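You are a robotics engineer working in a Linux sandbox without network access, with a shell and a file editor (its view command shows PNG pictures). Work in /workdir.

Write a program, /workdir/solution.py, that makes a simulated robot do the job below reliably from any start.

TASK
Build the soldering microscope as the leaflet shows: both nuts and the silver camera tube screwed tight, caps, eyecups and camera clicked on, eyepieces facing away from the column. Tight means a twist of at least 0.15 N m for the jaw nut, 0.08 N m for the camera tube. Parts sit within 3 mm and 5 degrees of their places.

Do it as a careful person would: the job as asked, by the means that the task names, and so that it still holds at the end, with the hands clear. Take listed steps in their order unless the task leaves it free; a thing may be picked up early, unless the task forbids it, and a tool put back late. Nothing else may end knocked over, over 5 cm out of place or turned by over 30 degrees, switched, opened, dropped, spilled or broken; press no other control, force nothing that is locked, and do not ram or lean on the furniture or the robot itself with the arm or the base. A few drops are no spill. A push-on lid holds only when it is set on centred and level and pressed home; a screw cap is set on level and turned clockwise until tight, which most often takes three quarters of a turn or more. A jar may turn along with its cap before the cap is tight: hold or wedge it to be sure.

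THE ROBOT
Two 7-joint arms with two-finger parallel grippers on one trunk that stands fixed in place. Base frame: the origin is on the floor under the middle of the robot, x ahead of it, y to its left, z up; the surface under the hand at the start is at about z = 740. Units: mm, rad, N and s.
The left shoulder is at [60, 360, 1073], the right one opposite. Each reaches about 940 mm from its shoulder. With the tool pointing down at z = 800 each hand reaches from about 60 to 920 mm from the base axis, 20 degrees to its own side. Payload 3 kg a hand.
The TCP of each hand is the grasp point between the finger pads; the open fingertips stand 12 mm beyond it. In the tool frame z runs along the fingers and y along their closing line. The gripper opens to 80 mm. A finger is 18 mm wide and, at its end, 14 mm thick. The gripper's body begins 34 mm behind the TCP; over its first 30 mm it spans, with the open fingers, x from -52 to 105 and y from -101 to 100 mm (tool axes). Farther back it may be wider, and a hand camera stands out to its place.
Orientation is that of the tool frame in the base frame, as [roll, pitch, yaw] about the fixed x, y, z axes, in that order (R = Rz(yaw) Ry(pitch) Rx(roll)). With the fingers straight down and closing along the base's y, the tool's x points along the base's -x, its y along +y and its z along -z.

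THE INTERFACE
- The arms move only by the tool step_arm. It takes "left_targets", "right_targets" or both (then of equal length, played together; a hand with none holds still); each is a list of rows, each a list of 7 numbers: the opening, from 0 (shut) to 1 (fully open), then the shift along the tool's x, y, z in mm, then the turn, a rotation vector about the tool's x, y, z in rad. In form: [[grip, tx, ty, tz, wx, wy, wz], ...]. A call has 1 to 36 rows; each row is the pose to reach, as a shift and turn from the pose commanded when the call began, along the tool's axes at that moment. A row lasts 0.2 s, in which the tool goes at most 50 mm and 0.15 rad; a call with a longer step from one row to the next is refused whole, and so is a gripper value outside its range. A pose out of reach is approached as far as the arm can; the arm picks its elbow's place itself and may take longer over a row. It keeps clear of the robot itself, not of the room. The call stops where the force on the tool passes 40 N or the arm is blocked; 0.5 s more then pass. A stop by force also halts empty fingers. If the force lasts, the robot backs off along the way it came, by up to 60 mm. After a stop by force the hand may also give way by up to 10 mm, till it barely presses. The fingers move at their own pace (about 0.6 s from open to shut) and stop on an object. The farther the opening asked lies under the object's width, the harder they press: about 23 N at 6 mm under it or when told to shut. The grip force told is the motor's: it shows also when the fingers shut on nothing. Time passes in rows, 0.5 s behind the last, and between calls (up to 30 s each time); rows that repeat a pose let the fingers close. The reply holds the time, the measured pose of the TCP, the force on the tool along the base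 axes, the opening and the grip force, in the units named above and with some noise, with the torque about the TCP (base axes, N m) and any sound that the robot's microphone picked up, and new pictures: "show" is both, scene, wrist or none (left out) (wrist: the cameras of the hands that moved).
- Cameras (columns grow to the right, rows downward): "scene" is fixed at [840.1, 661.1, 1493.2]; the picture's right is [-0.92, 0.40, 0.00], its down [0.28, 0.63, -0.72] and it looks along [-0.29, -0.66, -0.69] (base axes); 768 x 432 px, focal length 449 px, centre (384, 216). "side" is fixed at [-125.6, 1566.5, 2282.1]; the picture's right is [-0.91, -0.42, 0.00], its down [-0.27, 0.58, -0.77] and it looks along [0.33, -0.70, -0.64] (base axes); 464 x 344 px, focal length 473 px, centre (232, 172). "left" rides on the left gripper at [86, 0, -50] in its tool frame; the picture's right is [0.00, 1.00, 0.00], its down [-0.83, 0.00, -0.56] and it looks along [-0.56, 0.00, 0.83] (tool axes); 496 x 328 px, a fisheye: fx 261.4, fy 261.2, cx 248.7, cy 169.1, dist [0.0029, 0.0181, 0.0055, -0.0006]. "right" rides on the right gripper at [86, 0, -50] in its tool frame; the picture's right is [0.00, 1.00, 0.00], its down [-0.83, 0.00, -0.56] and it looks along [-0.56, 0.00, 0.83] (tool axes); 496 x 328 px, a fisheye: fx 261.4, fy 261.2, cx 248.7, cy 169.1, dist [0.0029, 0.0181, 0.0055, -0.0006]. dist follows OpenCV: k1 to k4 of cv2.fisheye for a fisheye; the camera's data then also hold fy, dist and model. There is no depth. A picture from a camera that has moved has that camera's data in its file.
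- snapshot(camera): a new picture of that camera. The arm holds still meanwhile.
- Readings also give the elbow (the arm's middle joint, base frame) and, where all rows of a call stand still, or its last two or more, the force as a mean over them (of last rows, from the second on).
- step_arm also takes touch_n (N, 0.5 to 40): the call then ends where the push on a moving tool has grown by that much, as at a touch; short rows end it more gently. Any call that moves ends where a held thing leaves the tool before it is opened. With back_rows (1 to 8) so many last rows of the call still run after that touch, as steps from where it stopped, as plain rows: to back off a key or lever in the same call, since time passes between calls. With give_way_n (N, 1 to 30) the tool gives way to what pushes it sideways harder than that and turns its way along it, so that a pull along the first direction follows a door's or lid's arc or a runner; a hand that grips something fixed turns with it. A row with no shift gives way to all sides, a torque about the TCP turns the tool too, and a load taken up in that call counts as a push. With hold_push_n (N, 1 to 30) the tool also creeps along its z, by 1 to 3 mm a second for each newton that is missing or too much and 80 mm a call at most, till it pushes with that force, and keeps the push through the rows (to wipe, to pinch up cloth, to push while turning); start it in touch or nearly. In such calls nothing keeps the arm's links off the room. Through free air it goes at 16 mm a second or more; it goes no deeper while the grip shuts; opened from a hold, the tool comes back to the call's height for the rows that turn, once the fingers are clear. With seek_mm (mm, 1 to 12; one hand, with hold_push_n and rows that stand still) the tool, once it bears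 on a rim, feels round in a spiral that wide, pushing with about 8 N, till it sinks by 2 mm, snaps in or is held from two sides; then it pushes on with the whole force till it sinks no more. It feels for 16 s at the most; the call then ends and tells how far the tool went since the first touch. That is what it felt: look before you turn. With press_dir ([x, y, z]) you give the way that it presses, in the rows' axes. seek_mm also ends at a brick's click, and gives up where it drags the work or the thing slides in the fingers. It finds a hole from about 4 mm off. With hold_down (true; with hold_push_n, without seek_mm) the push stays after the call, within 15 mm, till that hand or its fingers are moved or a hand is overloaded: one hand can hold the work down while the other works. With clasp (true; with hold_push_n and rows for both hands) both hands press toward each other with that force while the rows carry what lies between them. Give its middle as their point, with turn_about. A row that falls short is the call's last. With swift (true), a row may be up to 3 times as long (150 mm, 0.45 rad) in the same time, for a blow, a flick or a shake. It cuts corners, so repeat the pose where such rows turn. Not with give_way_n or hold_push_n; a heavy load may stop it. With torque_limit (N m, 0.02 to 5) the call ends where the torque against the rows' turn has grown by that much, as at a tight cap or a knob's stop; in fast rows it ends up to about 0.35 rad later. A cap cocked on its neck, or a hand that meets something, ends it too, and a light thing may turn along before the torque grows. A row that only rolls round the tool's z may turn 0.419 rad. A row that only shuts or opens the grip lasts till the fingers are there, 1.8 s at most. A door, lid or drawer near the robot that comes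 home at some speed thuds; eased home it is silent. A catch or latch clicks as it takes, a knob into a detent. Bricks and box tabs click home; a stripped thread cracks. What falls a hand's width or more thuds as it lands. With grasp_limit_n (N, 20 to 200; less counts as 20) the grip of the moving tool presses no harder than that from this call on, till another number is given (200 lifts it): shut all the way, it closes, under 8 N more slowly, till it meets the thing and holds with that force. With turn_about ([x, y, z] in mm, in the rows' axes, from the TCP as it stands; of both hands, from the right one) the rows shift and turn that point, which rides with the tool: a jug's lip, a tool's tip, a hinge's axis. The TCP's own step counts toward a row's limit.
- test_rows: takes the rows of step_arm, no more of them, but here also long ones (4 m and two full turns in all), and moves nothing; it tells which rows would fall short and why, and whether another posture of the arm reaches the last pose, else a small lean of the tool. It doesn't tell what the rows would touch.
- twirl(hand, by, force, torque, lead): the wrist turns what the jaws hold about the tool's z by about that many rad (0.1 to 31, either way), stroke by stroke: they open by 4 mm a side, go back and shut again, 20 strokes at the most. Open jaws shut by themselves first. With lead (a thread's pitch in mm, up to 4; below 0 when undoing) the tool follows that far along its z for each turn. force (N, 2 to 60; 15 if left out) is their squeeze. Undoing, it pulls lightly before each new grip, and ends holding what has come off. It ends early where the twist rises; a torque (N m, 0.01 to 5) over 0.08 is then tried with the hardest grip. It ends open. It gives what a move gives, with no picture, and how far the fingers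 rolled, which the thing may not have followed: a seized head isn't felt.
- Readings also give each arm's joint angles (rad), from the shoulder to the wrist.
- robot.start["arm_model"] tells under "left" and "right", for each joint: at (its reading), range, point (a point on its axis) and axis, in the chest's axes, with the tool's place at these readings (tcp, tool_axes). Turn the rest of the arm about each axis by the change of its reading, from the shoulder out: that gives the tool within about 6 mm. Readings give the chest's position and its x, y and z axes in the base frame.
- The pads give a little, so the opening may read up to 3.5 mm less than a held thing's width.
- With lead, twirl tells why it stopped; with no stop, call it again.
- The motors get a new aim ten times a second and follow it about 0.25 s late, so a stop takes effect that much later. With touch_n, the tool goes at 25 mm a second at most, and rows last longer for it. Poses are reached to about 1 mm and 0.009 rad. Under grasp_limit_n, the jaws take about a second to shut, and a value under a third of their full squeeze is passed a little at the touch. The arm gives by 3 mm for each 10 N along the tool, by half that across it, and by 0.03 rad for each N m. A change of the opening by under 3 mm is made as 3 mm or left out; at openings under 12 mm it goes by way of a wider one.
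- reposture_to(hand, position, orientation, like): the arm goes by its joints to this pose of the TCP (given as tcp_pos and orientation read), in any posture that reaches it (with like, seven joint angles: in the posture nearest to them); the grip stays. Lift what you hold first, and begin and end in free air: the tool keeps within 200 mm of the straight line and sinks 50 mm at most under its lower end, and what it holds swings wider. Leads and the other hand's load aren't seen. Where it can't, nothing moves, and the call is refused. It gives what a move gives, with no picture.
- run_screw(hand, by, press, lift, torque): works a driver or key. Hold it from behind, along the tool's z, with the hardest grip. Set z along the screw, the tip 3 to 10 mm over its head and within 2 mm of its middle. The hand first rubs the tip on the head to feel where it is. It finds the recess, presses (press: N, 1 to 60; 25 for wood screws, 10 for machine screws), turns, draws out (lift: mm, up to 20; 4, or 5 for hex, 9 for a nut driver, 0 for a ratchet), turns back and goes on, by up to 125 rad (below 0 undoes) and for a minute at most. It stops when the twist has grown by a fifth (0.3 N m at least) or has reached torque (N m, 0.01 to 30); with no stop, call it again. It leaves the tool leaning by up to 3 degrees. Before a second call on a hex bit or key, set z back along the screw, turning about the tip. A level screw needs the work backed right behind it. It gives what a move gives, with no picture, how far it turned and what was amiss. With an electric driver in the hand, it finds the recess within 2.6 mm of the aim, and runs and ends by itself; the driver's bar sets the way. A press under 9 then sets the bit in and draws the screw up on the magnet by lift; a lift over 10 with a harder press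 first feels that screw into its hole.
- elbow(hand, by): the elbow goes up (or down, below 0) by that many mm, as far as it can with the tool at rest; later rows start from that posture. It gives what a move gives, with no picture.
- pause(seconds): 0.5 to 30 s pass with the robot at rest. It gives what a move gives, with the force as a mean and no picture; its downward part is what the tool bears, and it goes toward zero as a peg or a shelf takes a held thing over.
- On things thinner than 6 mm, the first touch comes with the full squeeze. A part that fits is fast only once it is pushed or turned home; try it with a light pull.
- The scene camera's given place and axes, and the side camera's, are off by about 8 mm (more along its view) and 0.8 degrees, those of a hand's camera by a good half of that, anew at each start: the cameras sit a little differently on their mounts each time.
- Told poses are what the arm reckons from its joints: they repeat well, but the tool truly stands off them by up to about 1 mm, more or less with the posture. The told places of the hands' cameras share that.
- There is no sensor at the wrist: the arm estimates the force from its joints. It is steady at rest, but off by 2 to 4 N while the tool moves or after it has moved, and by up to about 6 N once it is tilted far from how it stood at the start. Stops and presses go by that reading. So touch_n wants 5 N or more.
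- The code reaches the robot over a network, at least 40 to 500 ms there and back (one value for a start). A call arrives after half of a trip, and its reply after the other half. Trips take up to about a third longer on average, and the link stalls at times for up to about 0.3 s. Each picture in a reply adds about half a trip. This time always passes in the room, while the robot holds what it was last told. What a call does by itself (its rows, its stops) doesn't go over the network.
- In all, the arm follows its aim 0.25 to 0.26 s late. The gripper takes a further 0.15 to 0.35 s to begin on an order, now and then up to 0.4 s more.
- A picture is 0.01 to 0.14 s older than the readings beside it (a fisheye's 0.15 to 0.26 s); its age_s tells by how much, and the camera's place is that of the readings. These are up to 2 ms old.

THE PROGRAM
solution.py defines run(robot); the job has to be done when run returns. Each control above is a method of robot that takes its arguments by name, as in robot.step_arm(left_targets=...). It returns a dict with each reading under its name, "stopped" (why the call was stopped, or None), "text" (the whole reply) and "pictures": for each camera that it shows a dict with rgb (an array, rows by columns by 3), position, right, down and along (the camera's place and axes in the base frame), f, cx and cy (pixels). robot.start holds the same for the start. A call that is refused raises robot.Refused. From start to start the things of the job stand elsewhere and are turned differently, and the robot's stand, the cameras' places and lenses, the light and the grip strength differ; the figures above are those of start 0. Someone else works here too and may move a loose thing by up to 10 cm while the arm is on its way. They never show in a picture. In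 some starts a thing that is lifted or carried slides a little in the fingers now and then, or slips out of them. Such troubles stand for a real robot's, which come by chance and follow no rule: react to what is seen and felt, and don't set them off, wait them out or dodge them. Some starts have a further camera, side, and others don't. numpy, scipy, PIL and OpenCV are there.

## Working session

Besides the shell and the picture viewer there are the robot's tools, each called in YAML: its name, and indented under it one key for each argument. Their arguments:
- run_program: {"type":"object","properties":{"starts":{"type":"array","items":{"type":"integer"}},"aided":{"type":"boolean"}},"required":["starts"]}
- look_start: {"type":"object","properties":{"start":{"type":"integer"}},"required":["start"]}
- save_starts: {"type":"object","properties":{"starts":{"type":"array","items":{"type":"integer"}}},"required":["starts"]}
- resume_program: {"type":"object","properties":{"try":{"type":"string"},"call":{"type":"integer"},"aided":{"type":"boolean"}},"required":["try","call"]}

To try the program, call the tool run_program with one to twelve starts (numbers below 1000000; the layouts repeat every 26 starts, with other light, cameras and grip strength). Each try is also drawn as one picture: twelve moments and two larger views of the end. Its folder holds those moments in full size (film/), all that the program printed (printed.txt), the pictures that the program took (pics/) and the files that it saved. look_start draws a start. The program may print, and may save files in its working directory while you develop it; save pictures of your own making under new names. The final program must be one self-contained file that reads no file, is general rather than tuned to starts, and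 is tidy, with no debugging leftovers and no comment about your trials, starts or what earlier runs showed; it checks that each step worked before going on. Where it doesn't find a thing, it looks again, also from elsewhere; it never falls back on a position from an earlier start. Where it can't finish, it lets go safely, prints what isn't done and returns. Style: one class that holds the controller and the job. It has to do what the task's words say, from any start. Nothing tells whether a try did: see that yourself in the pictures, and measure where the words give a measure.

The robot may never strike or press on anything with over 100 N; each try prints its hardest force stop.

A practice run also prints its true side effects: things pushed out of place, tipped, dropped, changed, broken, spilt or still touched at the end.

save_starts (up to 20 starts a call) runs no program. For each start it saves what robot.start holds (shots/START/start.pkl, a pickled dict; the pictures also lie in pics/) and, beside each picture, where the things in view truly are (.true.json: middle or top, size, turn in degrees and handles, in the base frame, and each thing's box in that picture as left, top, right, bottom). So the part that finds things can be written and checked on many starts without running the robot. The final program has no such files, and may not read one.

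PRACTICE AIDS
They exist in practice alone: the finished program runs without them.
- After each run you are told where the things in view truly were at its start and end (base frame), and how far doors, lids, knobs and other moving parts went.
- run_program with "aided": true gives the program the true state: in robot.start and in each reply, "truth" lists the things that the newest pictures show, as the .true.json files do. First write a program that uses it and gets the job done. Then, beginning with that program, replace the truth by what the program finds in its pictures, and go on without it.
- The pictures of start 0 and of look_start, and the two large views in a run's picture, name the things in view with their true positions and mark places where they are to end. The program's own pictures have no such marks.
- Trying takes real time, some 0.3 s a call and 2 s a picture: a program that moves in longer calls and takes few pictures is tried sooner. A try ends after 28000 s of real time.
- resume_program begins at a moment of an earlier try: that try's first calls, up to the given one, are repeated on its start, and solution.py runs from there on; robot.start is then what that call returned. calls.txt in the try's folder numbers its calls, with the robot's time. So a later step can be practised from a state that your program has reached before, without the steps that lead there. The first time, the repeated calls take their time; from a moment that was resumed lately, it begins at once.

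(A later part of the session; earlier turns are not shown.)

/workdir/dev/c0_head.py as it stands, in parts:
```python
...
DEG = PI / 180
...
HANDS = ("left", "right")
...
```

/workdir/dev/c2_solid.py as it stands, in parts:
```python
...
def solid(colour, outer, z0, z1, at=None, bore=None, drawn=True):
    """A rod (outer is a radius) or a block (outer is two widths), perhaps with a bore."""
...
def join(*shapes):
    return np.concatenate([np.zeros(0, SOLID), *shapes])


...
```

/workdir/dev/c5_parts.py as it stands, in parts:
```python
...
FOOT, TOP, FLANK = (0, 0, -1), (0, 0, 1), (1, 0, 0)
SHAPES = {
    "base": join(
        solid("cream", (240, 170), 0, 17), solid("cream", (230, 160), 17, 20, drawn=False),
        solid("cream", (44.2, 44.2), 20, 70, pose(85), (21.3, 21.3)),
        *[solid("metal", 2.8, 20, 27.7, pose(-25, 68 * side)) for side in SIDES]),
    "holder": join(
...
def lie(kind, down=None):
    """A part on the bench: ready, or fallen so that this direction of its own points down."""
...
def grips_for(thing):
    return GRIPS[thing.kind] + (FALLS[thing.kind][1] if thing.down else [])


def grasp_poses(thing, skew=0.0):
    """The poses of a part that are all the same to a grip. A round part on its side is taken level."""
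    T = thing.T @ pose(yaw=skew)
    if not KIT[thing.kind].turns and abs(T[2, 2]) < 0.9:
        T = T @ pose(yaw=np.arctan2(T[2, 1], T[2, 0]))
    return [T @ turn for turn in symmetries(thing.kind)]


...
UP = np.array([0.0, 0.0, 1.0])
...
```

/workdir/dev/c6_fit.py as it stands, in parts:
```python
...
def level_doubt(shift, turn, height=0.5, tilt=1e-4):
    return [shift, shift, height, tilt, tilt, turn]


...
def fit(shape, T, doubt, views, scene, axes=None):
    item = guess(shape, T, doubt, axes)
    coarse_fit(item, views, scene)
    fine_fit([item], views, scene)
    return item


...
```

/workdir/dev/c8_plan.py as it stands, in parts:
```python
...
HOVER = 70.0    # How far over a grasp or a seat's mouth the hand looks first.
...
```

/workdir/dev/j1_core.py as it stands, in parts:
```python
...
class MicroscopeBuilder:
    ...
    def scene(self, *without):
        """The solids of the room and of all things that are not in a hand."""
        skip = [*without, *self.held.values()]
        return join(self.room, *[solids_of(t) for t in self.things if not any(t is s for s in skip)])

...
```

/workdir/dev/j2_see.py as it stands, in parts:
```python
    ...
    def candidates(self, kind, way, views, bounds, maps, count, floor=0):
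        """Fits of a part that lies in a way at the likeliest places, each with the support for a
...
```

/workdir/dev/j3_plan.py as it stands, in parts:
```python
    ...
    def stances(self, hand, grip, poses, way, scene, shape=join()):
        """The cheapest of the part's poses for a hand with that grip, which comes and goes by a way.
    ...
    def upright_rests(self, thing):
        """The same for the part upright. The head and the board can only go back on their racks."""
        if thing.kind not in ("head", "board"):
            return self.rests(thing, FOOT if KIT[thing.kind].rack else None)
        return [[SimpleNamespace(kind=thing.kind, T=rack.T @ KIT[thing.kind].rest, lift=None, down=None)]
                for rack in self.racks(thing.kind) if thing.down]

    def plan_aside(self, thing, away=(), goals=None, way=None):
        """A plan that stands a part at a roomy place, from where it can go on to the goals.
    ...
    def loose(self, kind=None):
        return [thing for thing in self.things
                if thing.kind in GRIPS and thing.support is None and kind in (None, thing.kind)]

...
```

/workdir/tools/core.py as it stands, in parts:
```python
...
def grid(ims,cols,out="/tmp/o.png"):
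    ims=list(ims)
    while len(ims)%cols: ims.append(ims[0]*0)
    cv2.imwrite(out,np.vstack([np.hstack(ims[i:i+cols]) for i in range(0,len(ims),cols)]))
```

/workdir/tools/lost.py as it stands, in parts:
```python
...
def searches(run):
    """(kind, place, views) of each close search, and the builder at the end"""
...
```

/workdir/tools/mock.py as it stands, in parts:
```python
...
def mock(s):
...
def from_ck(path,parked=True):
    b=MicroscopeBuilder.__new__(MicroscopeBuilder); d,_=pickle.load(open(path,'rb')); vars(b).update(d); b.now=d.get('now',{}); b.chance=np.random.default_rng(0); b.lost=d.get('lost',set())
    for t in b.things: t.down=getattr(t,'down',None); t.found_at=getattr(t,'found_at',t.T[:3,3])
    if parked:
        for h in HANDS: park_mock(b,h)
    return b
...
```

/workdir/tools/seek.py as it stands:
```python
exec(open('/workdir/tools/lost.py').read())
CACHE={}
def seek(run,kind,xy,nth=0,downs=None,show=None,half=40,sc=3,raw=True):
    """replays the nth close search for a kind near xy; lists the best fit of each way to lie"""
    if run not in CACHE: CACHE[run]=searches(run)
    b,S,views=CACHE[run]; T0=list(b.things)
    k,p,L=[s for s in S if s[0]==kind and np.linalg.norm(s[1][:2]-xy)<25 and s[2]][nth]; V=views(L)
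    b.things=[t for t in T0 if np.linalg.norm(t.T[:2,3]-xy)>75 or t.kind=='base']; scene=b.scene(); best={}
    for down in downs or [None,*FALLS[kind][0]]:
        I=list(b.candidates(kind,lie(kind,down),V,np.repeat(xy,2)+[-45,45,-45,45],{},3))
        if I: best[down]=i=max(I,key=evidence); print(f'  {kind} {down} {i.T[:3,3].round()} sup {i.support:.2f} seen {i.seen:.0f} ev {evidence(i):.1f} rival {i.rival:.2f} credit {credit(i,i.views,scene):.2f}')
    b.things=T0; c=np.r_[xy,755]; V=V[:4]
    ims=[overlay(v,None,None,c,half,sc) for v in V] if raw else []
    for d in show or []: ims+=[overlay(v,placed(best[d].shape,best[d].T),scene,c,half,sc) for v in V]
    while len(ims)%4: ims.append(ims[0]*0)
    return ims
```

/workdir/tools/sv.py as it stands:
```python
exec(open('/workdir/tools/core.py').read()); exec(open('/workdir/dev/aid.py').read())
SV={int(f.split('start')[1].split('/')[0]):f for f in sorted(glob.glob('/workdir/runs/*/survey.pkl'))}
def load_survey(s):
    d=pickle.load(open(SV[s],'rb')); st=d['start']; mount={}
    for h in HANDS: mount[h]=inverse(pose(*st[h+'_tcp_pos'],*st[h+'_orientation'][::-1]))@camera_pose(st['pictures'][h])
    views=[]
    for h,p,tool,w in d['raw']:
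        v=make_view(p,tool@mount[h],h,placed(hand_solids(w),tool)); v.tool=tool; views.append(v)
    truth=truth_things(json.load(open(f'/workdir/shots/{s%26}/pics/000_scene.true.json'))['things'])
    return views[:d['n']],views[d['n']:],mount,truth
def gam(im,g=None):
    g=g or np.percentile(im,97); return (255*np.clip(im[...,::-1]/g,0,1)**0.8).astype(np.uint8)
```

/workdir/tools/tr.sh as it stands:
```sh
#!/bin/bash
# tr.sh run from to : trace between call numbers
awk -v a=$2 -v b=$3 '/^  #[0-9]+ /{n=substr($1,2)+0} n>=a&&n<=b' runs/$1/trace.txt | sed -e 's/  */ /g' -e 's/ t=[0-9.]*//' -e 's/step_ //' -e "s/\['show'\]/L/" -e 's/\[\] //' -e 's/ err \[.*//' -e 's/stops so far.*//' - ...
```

View /tmp/o.png

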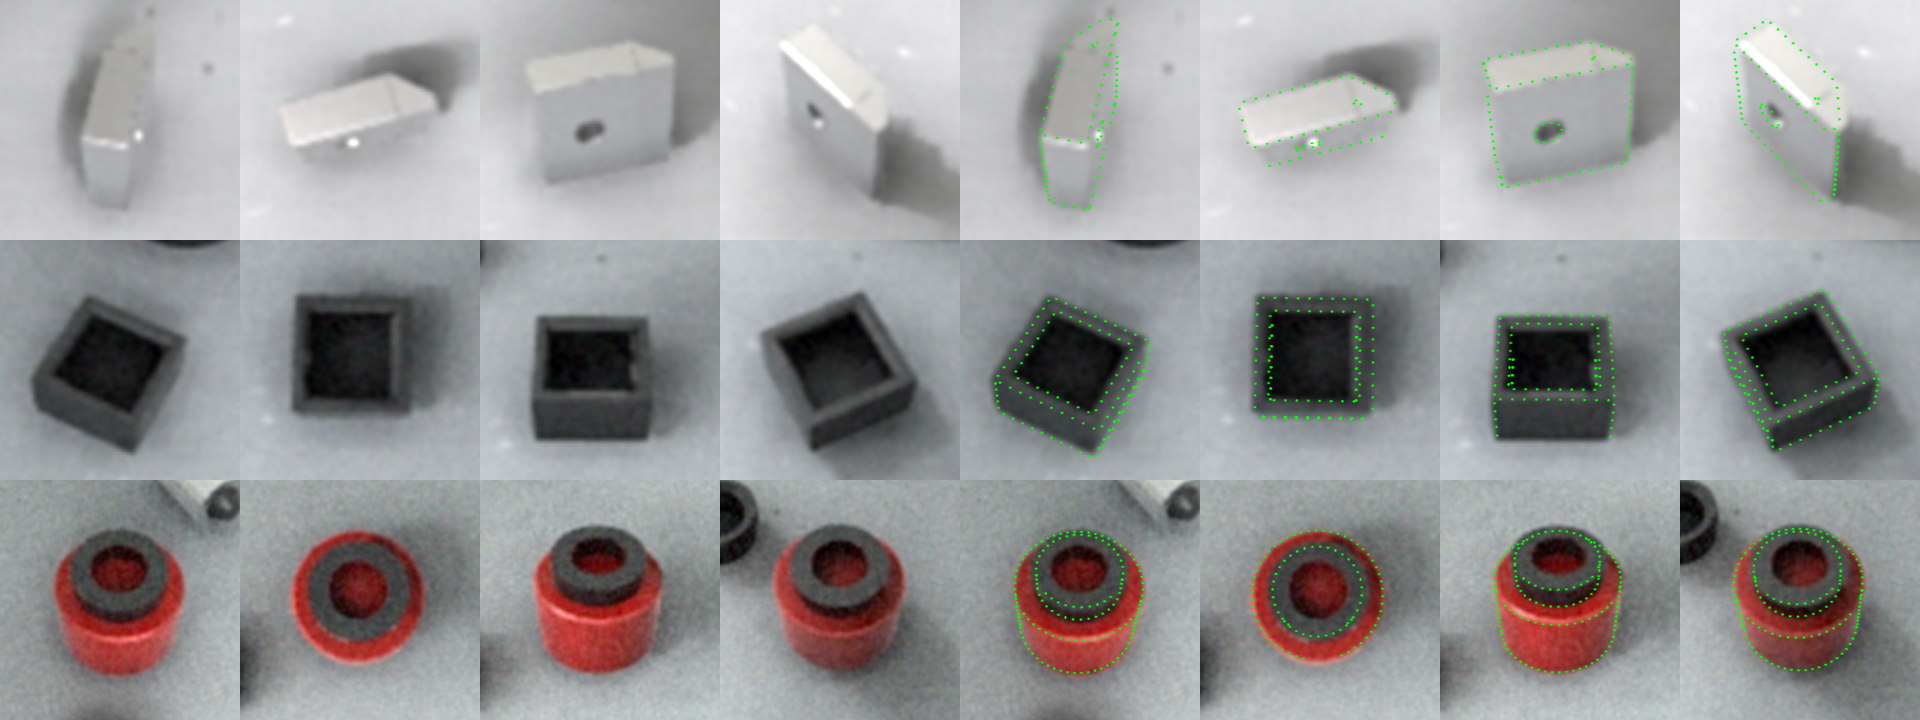

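```bash
cd /workdir; export OMP_NUM_THREADS=1 OPENBLAS_NUM_THREADS=1; cat > /tmp/a.py <<'E'
exec(open('/workdir/tools/seek.py').read())
ims=seek('037_start2','lens',np.array([387,-9]),0,show=[TOP],half=60,sc=2)
ims+=seek('037_start2','ring',np.array([432,-220]),0,show=[TOP],half=60,sc=2)
ims+=seek('037_start2','eyepiece',np.array([507,-220]),0,show=[TOP],half=60,sc=2)
ims+=seek('037_start0','board',np.array([524,395]),0,show=[TOP],half=60,sc=2)
ims+=seek('036_start0','nut',np.array([508,-354]),0,show=[TOP],half=30,sc=4)
seek('037_start0','cup',np.array([509,-355]),0)
grid(ims,8)
E
python /tmp/a.py
```

```text
  lens None [389. -16. 740.] sup 0.16 seen 456 ev 3.3 rival 0.00 credit 0.43
  lens (0.95, 0, -0.3) [386. -11. 738.] sup 0.14 seen 553 ev 3.2 rival 0.10 credit 0.36
  lens (0, 0, 1) [388. -10. 739.] sup 0.60 seen 368 ev 11.5 rival 0.00 credit 0.66
  ring None [ 432. -220.  740.] sup 0.38 seen 596 ev 9.3 rival 0.00 credit 0.78
  ring (0.99, 0, -0.14) [ 433. -227.  738.] sup 0.13 seen 456 ev 2.8 rival 0.12 credit 0.06
  ring (0, 0, 1) [ 432. -220.  739.] sup 0.45 seen 718 ev 12.1 rival 0.00 credit 1.00
  eyepiece None [ 507. -220.  740.] sup 0.18 seen 360 ev 3.5 rival 0.00 credit 0.12
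  eyepiece (1, 0, 0) [ 512. -218.  740.] sup 0.13 seen 307 ev 2.2 rival 0.12 credit 0.44
  eyepiece (0, 0, 1) [ 507. -220.  738.] sup 0.58 seen 292 ev 9.9 rival 0.00 credit 1.00
  board None [524. 389. 740.] sup 0.14 seen 653 ev 3.6 rival 0.07 credit 0.49
  board (0, 0, -1) [524. 395. 741.] sup 0.50 seen 287 ev 8.5 rival 0.07 credit 1.00
  board (0, 0, 1) [524. 395. 739.] sup 0.76 seen 243 ev 11.9 rival 0.25 credit 1.00
  nut None [ 509. -354.  739.] sup 0.41 seen 167 ev 5.3 rival 0.00 credit 1.00
  nut (1, 0, 0) [ 508. -358.  739.] sup 0.22 seen 144 ev 2.6 rival 0.20 credit 1.00
  nut (0, 0, 1) [ 509. -354.  739.] sup 0.78 seen 122 ev 8.7 rival 0.00 credit 1.00
  cup None [ 510. -354.  738.] sup 0.41 seen 468 ev 8.9 rival 0.00 credit 1.00
  cup (0.98, 0, -0.2) [ 504. -353.  737.] sup 0.21 seen 310 ev 3.7 rival 0.20 credit 1.00
  cup (0, 0, 1) [ 510. -354.  740.] sup 0.59 seen 419 ev 12.0 rival 0.00 credit 1.00
```

View /tmp/o.png

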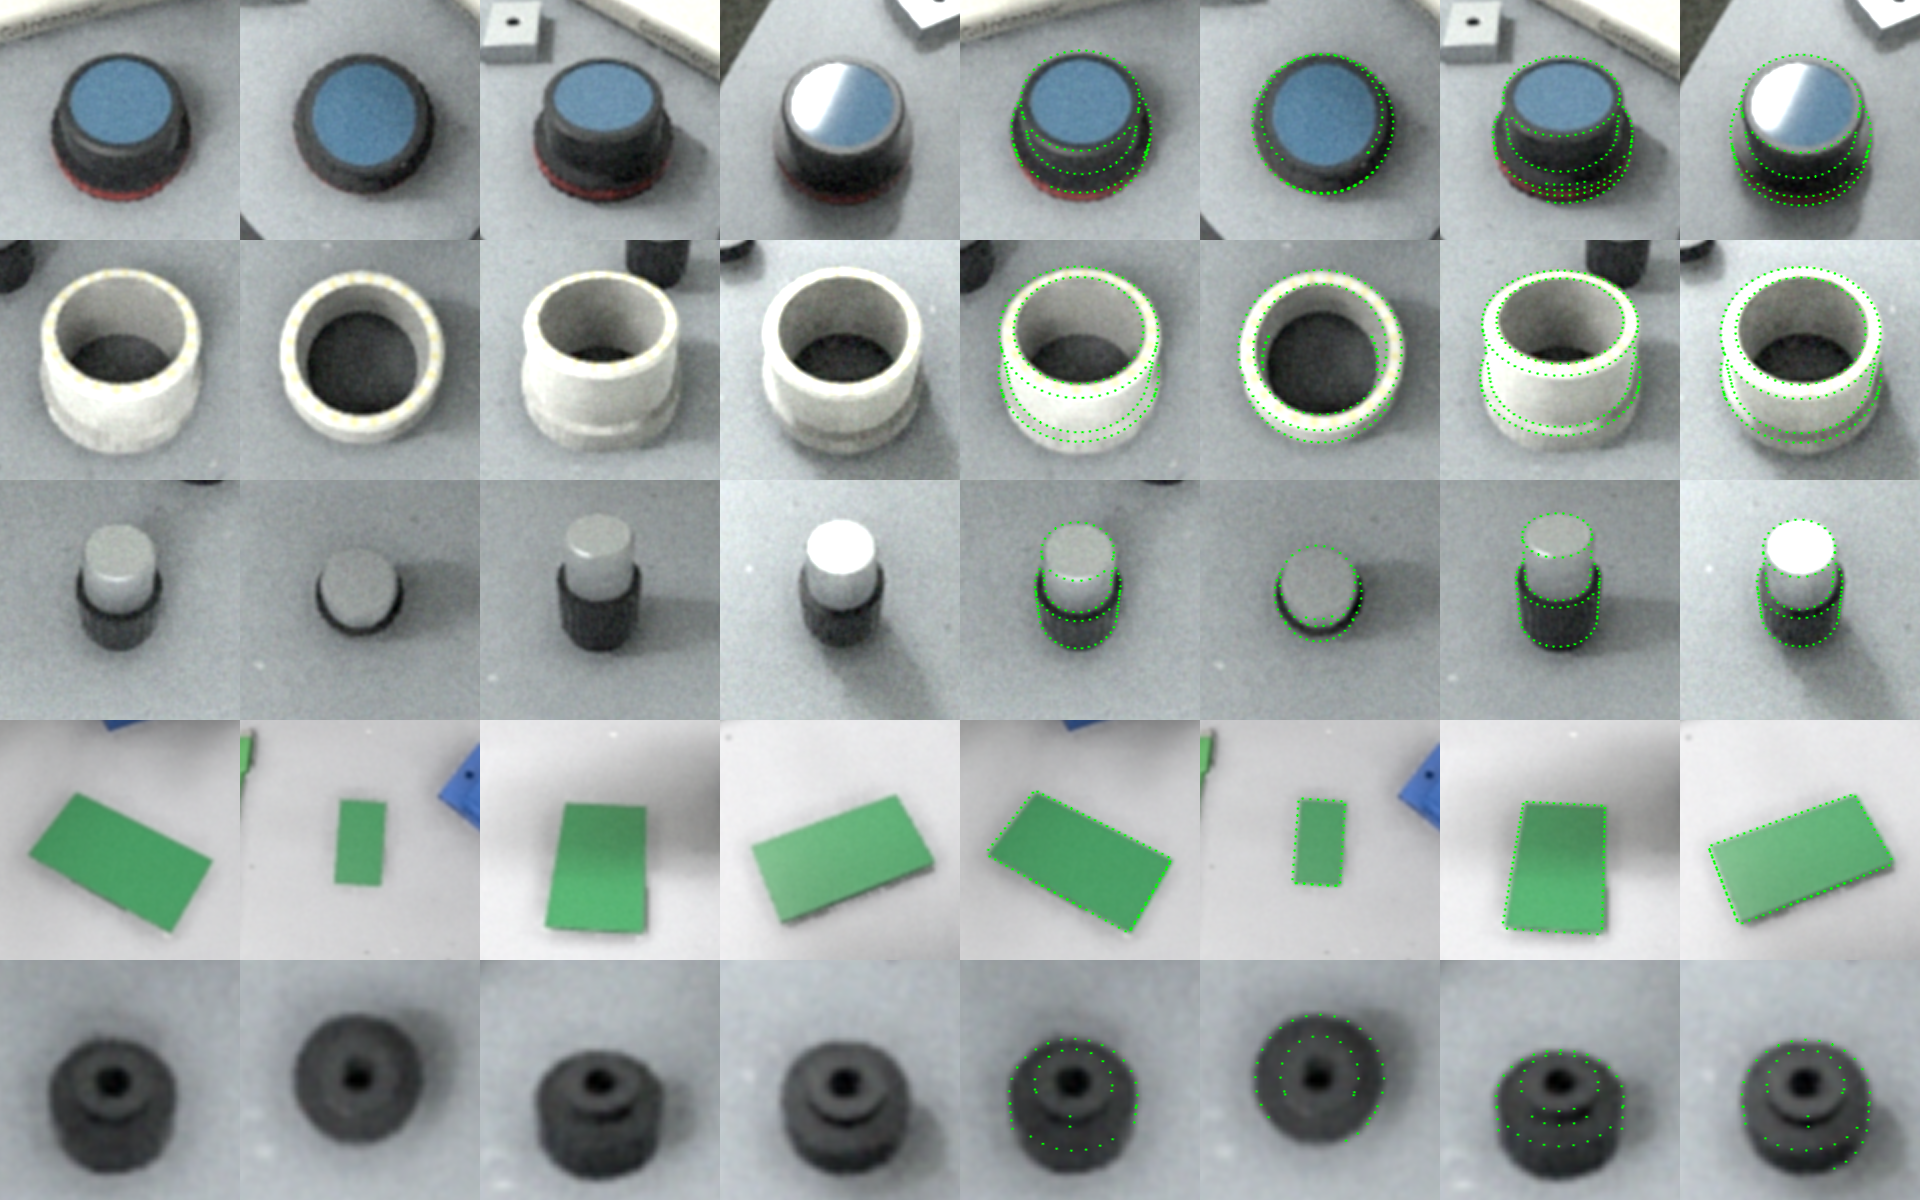

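```bash
cd /workdir; export OMP_NUM_THREADS=1 OPENBLAS_NUM_THREADS=1; cat > /tmp/a.py <<'E'
exec(open('/workdir/tools/seek.py').read())
def scan(run,kind,xy,make,grid_):
    b,S,views=CACHE.setdefault(run,None) or searches(run); CACHE[run]=(b,S,views)
    k,p,L=[s for s in S if s[0]==kind and np.linalg.norm(s[1][:2]-xy)<25 and s[2]][0]; V=views(L); out=[]
    b.things=[t for t in b.things if np.linalg.norm(t.T[:2,3]-xy)>75 or t.kind=='base']
    T=max(b.candidates(kind,lie(kind,TOP),V,np.repeat(xy,2)+[-45,45,-45,45],{},3),key=evidence).T
    for a in product(*grid_):
        SHAPES[kind]=make(*a); w=lie(kind,TOP); i=fit(w.shape,T,level_doubt(1.5,0.03,0.5,0.01),V,b.scene(),T); out.append((round(i.support,2),round(i.seen),a))
    print(kind,sorted(out,reverse=True)[:4])
scan('037_start0','cap',np.array([510,-358]),lambda w:join(solid("black",(27.6,27.6),0,12,bore=(w,w)),solid("black",(27.6,27.6),12,16),solid("shadow",(w,w),11.9,12)),[(19,19.5,20,20.5,21,21.5)])
scan('037_start2','camera',np.array([567,-371]),lambda r,q,z:join(solid("black",r,0,z,bore=q),solid("red",21.85,z,35.3),solid("black",15.9,35.3,37.5)),[(15,15.5,16,16.5),(8.5,9,9.5),(7,8.2)])
scan('037_start2','lens',np.array([387,-9]),lambda r:join(SHAPES['lens'][:3],solid("glass",r,-0.1,0)),[(16,16.5,17,17.5,18)])
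E
python /tmp/a.py; cat > /tmp/b.py <<'E'
exec(open('/workdir/tools/mock.py').read())
b=from_ck('/workdir/runs/037_start2/ck_camera(0,_0,_1).pkl'); t=b.loose('lens')[0]; print(t.T,t.down)
sc=b.scene(t)
for g in grips_for(t):
    for h in HANDS:
        s=b.stances(h,g,grasp_poses(t),HOVER*UP,sc,SHAPES['lens'])
        if s.cost<99: print(h,round(g.tilt/DEG),g.cost,round(s.cost,1))
print([len(r) for r in b.upright_rests(t)], b.plan_aside(t) is not None)
E
python /tmp/b.py; tools/tr.sh 037_start2 95 124 | grep -v "gauge\|repos"
```

```text
cap [(np.float64(0.51), 258, (19.5,)), (np.float64(0.51), 258, (19,)), (np.float64(0.5), 268, (21.5,)), (np.float64(0.49), 264, (21,))]
camera [(np.float64(0.47), 518, (16, 9.5, 8.2)), (np.float64(0.47), 516, (16, 9, 8.2)), (np.float64(0.45), 512, (16, 8.5, 8.2)), (np.float64(0.42), 528, (16, 9.5, 7))]
lens [(np.float64(0.6), 524, (17,)), (np.float64(0.6), 523, (16.5,)), (np.float64(0.54), 519, (16,)), (np.float64(0.51), 526, (17.5,))]
[[ -1.     0.     0.01 386.83]
 [ -0.     1.    -0.03  -9.45]
 [ -0.01  -0.03  -1.   768.63]
 [  0.     0.     0.     1.  ]] (0, 0, 1)
[1, 1, 1, 0, 1] False
 #96 l p=[ 536.5 -33.6 1222.9] F=[ 0.4 -0.9 3.2] Tz=0.09 w=62.0 g=0.1 
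 #97 l ['touch_n'] p=[ 545.9 -61.8 1226.6] F=[-1.6 -3.1 4.8] Tz=0.49 w=62.0 g=0.0 
 #98 l p=[ 546.3 -61.5 1226.8] F=[-1.1 -3.1 3.9] Tz=0.36 w=49.7 g=37.4 
 #99 r p=[ 551.9 -76.7 1229.8] F=[ 0.2 0. -1.4] Tz=0.28 w=61.6 g=0.1 
 #100 r p=[ 557.2 -90.4 1232.1] F=[ 1. -0.3 0.5] Tz=0.38 w=61.6 g=0.1 
 #101 r p=[ 582.4 -159.3 1244.8] F=[-1.9 -1. -1.7] Tz=0.09 w=61.6 g=0.0 
* ASIDE lens [387. -10.]
 #104 l L p=[387.2 -9.6 822.8] F=[ 0.2 -0.9 -0.3] Tz=0.36 w=49.7 g=37.6 
 #105 l ['touch_n'] p=[387.5 -10.4 790.9] F=[ 0. -1.8 -0.1] Tz=0.39 w=49.7 g=37.8 
 #106 l ['touch_n'] p=[387.7 -10.4 781.1] F=[-0.2 -2.6 -0.4] Tz=0.35 w=49.7 g=37.8 
 #107 l ['touch_n'] p=[387.5 -9.8 762. ] F=[ 0.4 -2.2 -1.5] Tz=0.14 w=49.7 g=38.3 
 #108 l ['touch_n'] p=[388.1 -9.9 754.2] F=[-0.5 -1.8 -0.8] Tz=0.19 w=49.7 g=37.6 stopped in row 7 (left hand): touch
 #109 l p=[388.1 -9.9 754.2] F=[-0.6 -1.9 -0.8] Tz=0.21 w=49.7 g=38.3 
 #110 l p=[388.1 -9.9 754.2] F=[-0.7 -1.9 -0.9] Tz=0.2 w=61.6 g=0.1 
 #111 l p=[387.8 -9.8 768.9] F=[-0.7 -2.4 -2.7] Tz=-0.1 w=61.6 g=0.1 
 #112 l p=[387.2 -9.2 823. ] F=[ 0.9 1. -2. ] Tz=-0.03 w=61.6 g=0.1 
* SEARCH ['lens'] [387. -10.]
 #116 r L p=[374.1 -7.8 857.8] F=[-2.5 -0.5 0.8] Tz=0.01 w=61.6 g=0.0 
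 #118 r L p=[407.2 10. 855.2] F=[-2.6 -1.7 0. ] Tz=0.07 w=61.6 g=0.0 
 #120 r L p=[363. -37.3 853.2] F=[-0.8 -1.5 -1.3] Tz=0.01 w=61.6 g=0.1 
 #122 r L p=[392.4 -21.8 857.8] F=[-2.4 -0.2 -2.1] Tz=-0.14 w=61.6 g=0.1 
 cand lens 387,-10,-0d(0,0,1):0.42/381 387,-95,21d(0,0,1):0.01/428 426,40,-2d(0.95,0,-0.3):0.00/528 432,-41,-0d(0.95,0,-0.3):0.00/567 530,76,20d(0.95,0,-0.3):0.00/198
== before camera(0, 0, 1) call 122 clock 294.9 cpu 99
* pick camera [ 376.3 -227.29 740.24] left 0 [ 0. 0. 27.] 0.0 0.1 0.3
```

```bash
cd /workdir; ls; wc -l dev/*.py; cat tools/build.sh
```

```text
__pycache__
bak
dev
pics
runs
shots
solution.py
start0
tools
view
    14 dev/aid.py
   100 dev/c0_head.py
    81 dev/c1_kin.py
   171 dev/c2_solid.py
   130 dev/c3_view.py
    59 dev/c4_hand.py
   286 dev/c5_parts.py
   161 dev/c6_fit.py
   116 dev/c7_search.py
    91 dev/c8_plan.py
    52 dev/dims.py
    15 dev/e1.py
    41 dev/e2.py
    58 dev/e3.py
    39 dev/e4.py
    22 dev/e5.py
   240 dev/j1_core.py
   184 dev/j2_see.py
   187 dev/j3_plan.py
   326 dev/j4_hands.py
   150 dev/j5_screw.py
    93 dev/j6_job.py
    41 dev/lib0.py
    84 dev/log.py
    15 dev/r1.py
    28 dev/r2.py
    19 dev/r3.py
    27 dev/r4.py
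  2830 total
#!/bin/bash
# build.sh [extra files]: concatenates the pieces into solution.py
cd /workdir; cat dev/c[0-8]_*.py dev/j[0-9]_*.py "$@" > solution.py; python -m py_compile solution.py && wc -l solution.py
```

```bash
cd /workdir; cat dev/c5_parts.py
```

```text
# ---------------------------------------------------------------- the kit

SIDES = (-1, 1)
EYE_TUBES = [pose(-47.5, 31 * side, 116, pitch=-35 * DEG) for side in SIDES]
FOOT, TOP, FLANK = (0, 0, -1), (0, 0, 1), (1, 0, 0)

SHAPES = {
    "base": join(
        solid("cream", (240, 170), 0, 17), solid("cream", (230, 160), 17, 20, drawn=False),
        solid("cream", (44.2, 44.2), 20, 70, pose(85), (21.3, 21.3)),
        *[solid("metal", 2.8, 20, 27.7, pose(-25, 68 * side)) for side in SIDES]),
    "holder": join(
        solid("blue", (153.7, 51.7), 0, 11.9), solid("blue", (63.5, 22), 11.9, 17.8),
        *[join(solid("blue", (28, 34.7), 11.9, 19.8, pose(45.75 * side)),
               solid("blue", (38.6, 3.6), 11.9, 21.5, pose(40.45 * side, 19.15)),
               solid("blue", (38.6, 3.6), 11.9, 21.5, pose(40.45 * side, -19.15)),
               solid("metal", 3.0, 19.8, 35.5, pose(47 * side)),
               solid("black", 3.2, 11.9, 12, pose(68 * side))) for side in SIDES]),
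    "board": join(solid("green", (61.8, 33.9), 0, 1.7), solid("metal", (24, 34), 1.7, 4.1)),
    "tray": join(
        solid("cyan", (61.4, 59.6), 0, 3),
        *[solid("cyan", (5.3, 53.3), 3, 11.9, pose(19 * side)) for side in SIDES]),
    "jaw": join(
        solid("metal", (23.7, 33.9), 0, 10, pose(-0.2)),
        solid("metal", (10.8, 33.9), -4.1, 0, pose(15.85, 0, 6.6, pitch=39 * DEG)),
        solid("metal", (8.4, 33.9), 0, 3.2, pose(15.85)), solid("black", 3.3, -0.1, 10.1)),
    "nut": join(solid("black", 7.0, 0, 4, drawn=False), solid("black", 11.8, 4, 14, bore=3.1)),
    "column": solid("metal", (20, 20), 0, 200),
    "block": solid("foam", (64, 64), 0, 35, bore=(24.5, 24.5)),
    "sleeve": solid("black", 18.1, 0, 70, bore=14.4),
    "arm": join(
        solid("cream", (40.2, 40.2), 0, 58, bore=(22, 22)),
        solid("cream", (35.5, 35.7), 0.5, 43.5, pose(-37.85)),
        solid("cream", (25, 31.8), 0, 14.6, pose(-68.1)),
        solid("cream", 35.1, 0, 15.9, pose(-110), 27.1),
        *[solid("black", 13.6, 22, 36, pose(-39, 0, 28, roll=side * PI / 2)) for side in SIDES]),
    "cap": join(
        solid("black", (27.6, 27.6), 0, 12, bore=(21.4, 21.4)), solid("black", (27.6, 27.6), 12, 16),
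        solid("shadow", (21.4, 21.4), 11.9, 12, drawn=False)),
    "ring": join(solid("white", 26.1, 0, 26.2, bore=21.2), solid("white", 29.7, 26.2, 36.5, bore=21.2)),
    "lens": join(
        solid("black", 20.1, 0, 18.2), solid("black", 25.8, 18.2, 29, bore=16.15),
        solid("red", 25.85, 21.3, 24.4, bore=25.0)),
    "head": join(
        solid("black", 15.5, 0, 22, drawn=False), solid("cream", 27.8, 22, 66.5),
        solid("black", 28.65, 36.4, 52.3), solid("cream", (64, 49.8), 64.4, 96.1, pose(5.1)),
        solid("metal", 8.9, 96.1, 96.5, pose(19.1)), solid("metal", 5.5, 96.5, 103, pose(19.1), drawn=False),
        *[join(solid("black", 14.8, -21.8, 0, tube, 12.3), solid("cream", 17.05, -49, -21.8, tube))
          for tube in EYE_TUBES]),
    "stand": solid("foam", 42.0, 0, 24, bore=18.0),
    "tube": join(
        solid("metal", 13.4, 0, 34.1), solid("black", 9.25, -0.2, 0),
        solid("black", 8.8, 34.1, 34.3), solid("black", 4.3, 40.7, 40.9),
        *[solid("black", 8.45 - 0.68 * k, 34.3 + k, 35.3 + k, drawn=False) for k in range(6)]),
    "camera": join(
        solid("black", 14.2, 0, 8.2, drawn=False), solid("red", 21.85, 8.2, 35.3),
        solid("black", 15.9, 37.3, 37.5)),
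    "eyepiece": join(
        solid("metal", 11.2, 0, 19.2), solid("black", 14.55, 19.2, 40),
        solid("black", 11.85, 40, 46.8), solid("glass", 8.8, 46.8, 47)),
    "cup": join(
        solid("black", 15.9, 0, 10, bore=12.6), solid("black", 17.9, 10, 13.9, bore=12.6),
        solid("black", 17.9, 13.9, 16.7, bore=17.8)),
    "leaflet": join(solid("white", (2, 420), 0, 297, pose(1, pitch=29 * DEG)),
                    solid("unknown", (300, 400), 0, 12, pose(160), drawn=False)),
}


def part(count, turns, rest=np.eye(4), rack=None, alike=1):
    """How many there are, in how many turns it is the same (0 if round), how it lies ready on the
    bench and on what, and in how many turns it might be mistaken for itself."""
    return SimpleNamespace(count=count, turns=turns, rest=rest, rack=rack, alike=alike)


KIT = {
    "base": part(1, 1, alike=2), "leaflet": part(1, 1, alike=2), "holder": part(1, 2),
    "arm": part(1, 1), "head": part(1, 1, pose(z=4), "stand"), "column": part(1, 4, pose(z=5), "block"),
    "board": part(1, 2, pose(z=12), "tray", 4), "ring": part(1, 0), "lens": part(1, 0),
    "camera": part(1, 0), "sleeve": part(1, 0), "eyepiece": part(2, 0), "cup": part(2, 0),
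    "cap": part(1, 4), "nut": part(2, 0), "jaw": part(2, 1, alike=4),
    "tube": part(1, 0, pose(-17, 0, 13.4, pitch=PI / 2), alike=2),
}


def ready_shape(kind):
    """A part as it lies ready on the bench, with its rack."""
    entry = KIT[kind]
    return join(placed(SHAPES[kind], entry.rest), *([SHAPES[entry.rack]] if entry.rack else []))


def lie(kind, down=None):
    """A part on the bench: ready, or fallen so that this direction of its own points down."""
    entry = KIT[kind]
    if down is None:
        return SimpleNamespace(shape=ready_shape(kind), rest=entry.rest, rack=entry.rack, down=None,
                               turns=entry.turns or int(entry.alike > 1), alike=entry.alike)
    rest = pose(pitch=angle_between(down, FOOT)) @ pose(yaw=-np.arctan2(down[1], down[0]))
    points = apply(rest, surface_points(SHAPES[kind], 4))
    rest = shifted(rest, -np.r_[(points.min(0) + points.max(0))[:2] / 2, points[:, 2].min()])
    shape = placed(SHAPES[kind], rest)
    shape["drawn"] = True
    turns, alike = (entry.turns, entry.alike) if down in (FOOT, TOP) else (1, 2)
    return SimpleNamespace(shape=shape, rest=rest, rack=None, down=down, turns=turns, alike=alike)


def solids_of(thing):
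    return placed(SHAPES[thing.kind], thing.T)


def symmetries(kind):
    count = KIT[kind].turns or 24
    return [pose(yaw=2 * PI * k / count) for k in range(count)]


def grips(width, z, floor, x=0.0, yaw=0.0, tilts=(0, 15, -15, 30, -30, 45, 60), cost=0.0):
    """Ways to hold a part of that width at (x, z), the fingertips staying above a floor.

    The tool leans about its closing line by each tilt; above 0 that raises the camera.
    """
    found = []
    for tilt in np.array(tilts) * DEG:
        height = max(z, floor + 12 * np.cos(tilt) + 9.3 * abs(np.sin(tilt)))
        T = pose(x, 0, height, yaw) @ TOOL_DOWN @ pose(pitch=tilt)
        found.append(SimpleNamespace(T=T, width=width, tilt=tilt, cost=cost, skew=0.0))
    return found


def both_ways(*place, yaw=0.0, **options):
    return grips(*place, yaw=yaw, **options) + grips(*place, yaw=yaw + PI, **options)


def or_askew(square):
    """A light part may also be taken askew: the pads then turn it square."""
    return square + [SimpleNamespace(**vars(grip) | {"cost": 2.0, "skew": skew})
                     for grip in square for skew in (-0.2, 0.2)]


def end_to_end(length):
    """Ways to hold a round part that lies on its side by its two ends."""
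    return [SimpleNamespace(T=pose(4.5, 0, length / 2, pitch=-PI / 2) @ pose(yaw=side * PI / 2),
                            width=length, tilt=0.0, cost=1.5, skew=0.0) for side in SIDES]


GRIPS = {
    "holder": (both_ways(51.7, 0, 1.5, 22) + both_ways(41.9, 0, 13, 31, cost=0.3)
               + both_ways(51.7, 0, 1.5, 46, cost=0.6)),
    "board": grips(33.9, 0, -4.2),
    "jaw": or_askew(both_ways(33.9, 0, 2.8)),
    "nut": grips(23.6, 0, 1.8),
    "column": grips(20, 183, 0),
    "sleeve": grips(36.2, 58, 0, tilts=(0, 30, 45, 70, 80, 90)),
    "arm": both_ways(40.2, 53, 0) + both_ways(31.8, 0, 1.5, -66, cost=0.5),
    "cap": or_askew(grips(27.6, 0, 1.8)),
    "ring": grips(59.1, 0, 27.3),
    "lens": grips(51.7, 0, 19.8),
    "head": both_ways(54, 85, 0, 8),
    "tube": (grips(26.8, 27, 0, tilts=(0, 15, -15, 30, -30))
             + grips(26.8, 21, 0, 3.5, tilts=(45, 60, 75, 90, 105, 120))
             + grips(26.8, 21, 0, -3.5, tilts=(-45, -60, -75, -90)) + end_to_end(40.9)
             + grips(26.8, 24, 0, 11, tilts=(60,), cost=2.0) + grips(26.8, 11, 0, 11, tilts=(120,), cost=2.0)),
    "camera": grips(43.7, 27, 0),
    "eyepiece": grips(29.1, 34, 0),
    "cup": grips(35.9, 0, 3.0) + grips(35.9, 20, 0, tilts=(52,)),
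}



def all_round(width, z, x=0.0, yaws=(0.0,)):
    """Ways to hold a part at (x, z) from every side, with the pads' middle or nearer their tips."""
    return [SimpleNamespace(T=pose(x, 0, z, yaw) @ TOOL_DOWN @ pose(pitch=tilt) @ pose(z=-back),
                            width=width, tilt=tilt, cost=back / 6, skew=0.0)
            for yaw, tilt, back in product(yaws, np.arange(-165, 181, 15) * DEG, (0, 5, 9))]


CROSSWISE = (-PI / 2, PI / 2)

# The directions that may point down once a part has fallen, and further ways to hold it then.
FALLS = {
    "holder": ([], []),
    "board": ([FOOT, TOP], grips(33.9, 0, 0.8, cost=1.0) + all_round(61.8, 0.3, yaws=CROSSWISE)),
    "jaw": ([(-1, 0, 0), (0, 1, 0), (0, -1, 0), TOP],
            all_round(33.9, 5, yaws=(0, PI)) + all_round(31.9, 5, 4.1, CROSSWISE)
            + both_ways(31.9, 0, 0.5, 4.1, yaw=PI / 2, tilts=(45, 60), cost=0.5)),
    "nut": ([FLANK, TOP], all_round(23.6, 9)),
    "column": ([FLANK, FOOT], all_round(20, 115) + all_round(20, 50)[::3] + all_round(20, 170)[::3]),
    "sleeve": ([FLANK], all_round(36.2, 42) + all_round(36.2, 12) + all_round(36.2, 60)),
    "arm": ([(-0.31, 0, 0.95), (0.1, 0.84, -0.53), (0.1, -0.84, -0.53)], all_round(31.8, 7, -66, (0, PI))),
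    "cap": ([FLANK, TOP], all_round(27.6, 9)),
    "ring": ([(0.99, 0, -0.14), TOP], all_round(59.1, 32) + all_round(52.2, 15)),
    "lens": ([(0.95, 0, -0.3), TOP], all_round(51.7, 25)),
    "head": ([(-0.94, 0, -0.35), (0.34, 0.92, -0.19), (0.34, -0.92, -0.19), (0.98, 0, -0.21), FOOT],
             all_round(54, 80, 8, (0, PI)) + all_round(57, 46, yaws=np.arange(12) * PI / 6)),
    "tube": ([FOOT], []),
    "camera": ([FLANK, (0.73, 0, -0.68), TOP], all_round(43.7, 23)),
    "eyepiece": ([FLANK, TOP], all_round(29.1, 31) + all_round(22.4, 7)),
    "cup": ([(0.98, 0, -0.2), TOP], all_round(35.9, 11)),
}


SQUAT = ("jaw", "nut", "cap", "ring", "lens", "camera", "cup")


def grips_for(thing):
    return GRIPS[thing.kind] + (FALLS[thing.kind][1] if thing.down else [])


def grasp_poses(thing, skew=0.0):
    """The poses of a part that are all the same to a grip. A round part on its side is taken level."""
    T = thing.T @ pose(yaw=skew)
    if not KIT[thing.kind].turns and abs(T[2, 2]) < 0.9:
        T = T @ pose(yaw=np.arctan2(T[2, 1], T[2, 0]))
    return [T @ turn for turn in symmetries(thing.kind)]


def landings(thing, T):
    """The poses in which a part may be let go so that it settles at a pose. A squat one that has
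    fallen on its side need not be turned back all the way."""
    if thing.kind not in SQUAT or thing.down in (None, FOOT):
        return [T]
    points = surface_points(SHAPES[thing.kind], 8)
    tipped = [T @ from_twist(np.r_[0, 0, 0, lean * unit(np.cross(thing.down, FOOT))]) for lean in (0, -0.3, 0.3)]
    return [shifted(each, UP * (apply(T, points)[:, 2].min() - apply(each, points)[:, 2].min())) for each in tipped]


def step(name, support, seat, lead, thread=0.0, torque=0.0, click=False):
    """A part goes to a seat on its support along its own z. It meets the support lead mm before
    the seat. Over the last mm of thread it is screwed, till it takes that torque."""
    return SimpleNamespace(name=name, kind=name.split()[-1], support=support, seat=seat, lead=lead,
                           thread=thread, torque=torque, click=click)


STEPS = [
    step("holder", "base", pose(-25, 0, 20, PI / 2), 8),
    step("board", "holder", pose(z=17.8), 4),
    step("first jaw", "holder", pose(-47, 0, 19.8), 15.7),
    step("second jaw", "holder", pose(47, 0, 19.8, PI), 15.7),
    step("first nut", "holder", pose(-47, 0, 29.8), 5.7, thread=5.7, torque=0.15),
    step("second nut", "holder", pose(47, 0, 29.8), 5.7, thread=5.7, torque=0.15),
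    step("column", "base", pose(85, 0, 20), 50),
    step("sleeve", "column", pose(z=50), 150),
    step("arm", "column", pose(z=120), 80),
    step("cap", "column", pose(z=188), 12, click=True),
    step("ring", "arm", pose(-110, 0, -10.3), 26.2),
    step("lens", "ring", pose(z=18.8), 18.2),
    step("head", "lens", pose(z=7), 22),
    step("tube", "head", pose(19.1, 0, 96.1), 7, thread=3.0, torque=0.08),
    step("camera", "tube", pose(z=34.1), 7, click=True),
    step("first eyepiece", "head", EYE_TUBES[0] @ pose(z=-19.2), 19.2),
    step("second eyepiece", "head", EYE_TUBES[1] @ pose(z=-19.2), 19.2),
    step("first cup", "first eyepiece", pose(z=40), 6.8, click=True),
    step("second cup", "second eyepiece", pose(z=40), 6.8, click=True),
]


def microscope(base):
    """The solids of the base at this pose and of each step's part on it."""
    poses = {"base": base}
    for entry in STEPS:
        poses[entry.name] = poses[entry.support] @ entry.seat
    return [placed(SHAPES[name.split()[-1]], T) for name, T in poses.items()]


# ---------------------------------------------------------------- the room

FULLY_OPEN = 80.0
PLATE_TOP = 20
UP = np.array([0.0, 0.0, 1.0])
BENCH = solid("bench", (3000, 3000), TABLE_Z - 100, TABLE_Z, drawn=False)


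def keep_out(x0, x1, y0, y1, height):
    return solid("unknown", (x1 - x0, y1 - y0), 0, height, pose((x0 + x1) / 2, (y0 + y1) / 2), drawn=False)


def layer(height):
    """The space over the bench up to a height."""
    return placed(keep_out(200, 1700, -1500, 1500, height), pose(z=TABLE_Z))


UNSEEN_ROOM = join(BENCH, layer(245), placed(keep_out(-1500, 1500, -640, -540, 1300), pose(z=TABLE_Z)))

# The walls and the other work on the bench, from the bench's near right corner.
SURROUNDINGS = join(keep_out(-1000, 2000, -110, -5, 1300), keep_out(705, 800, -100, 2000, 1300),
                    keep_out(330, 700, 1085, 2000, 400), keep_out(0, 330, 1095, 2000, 30))
```

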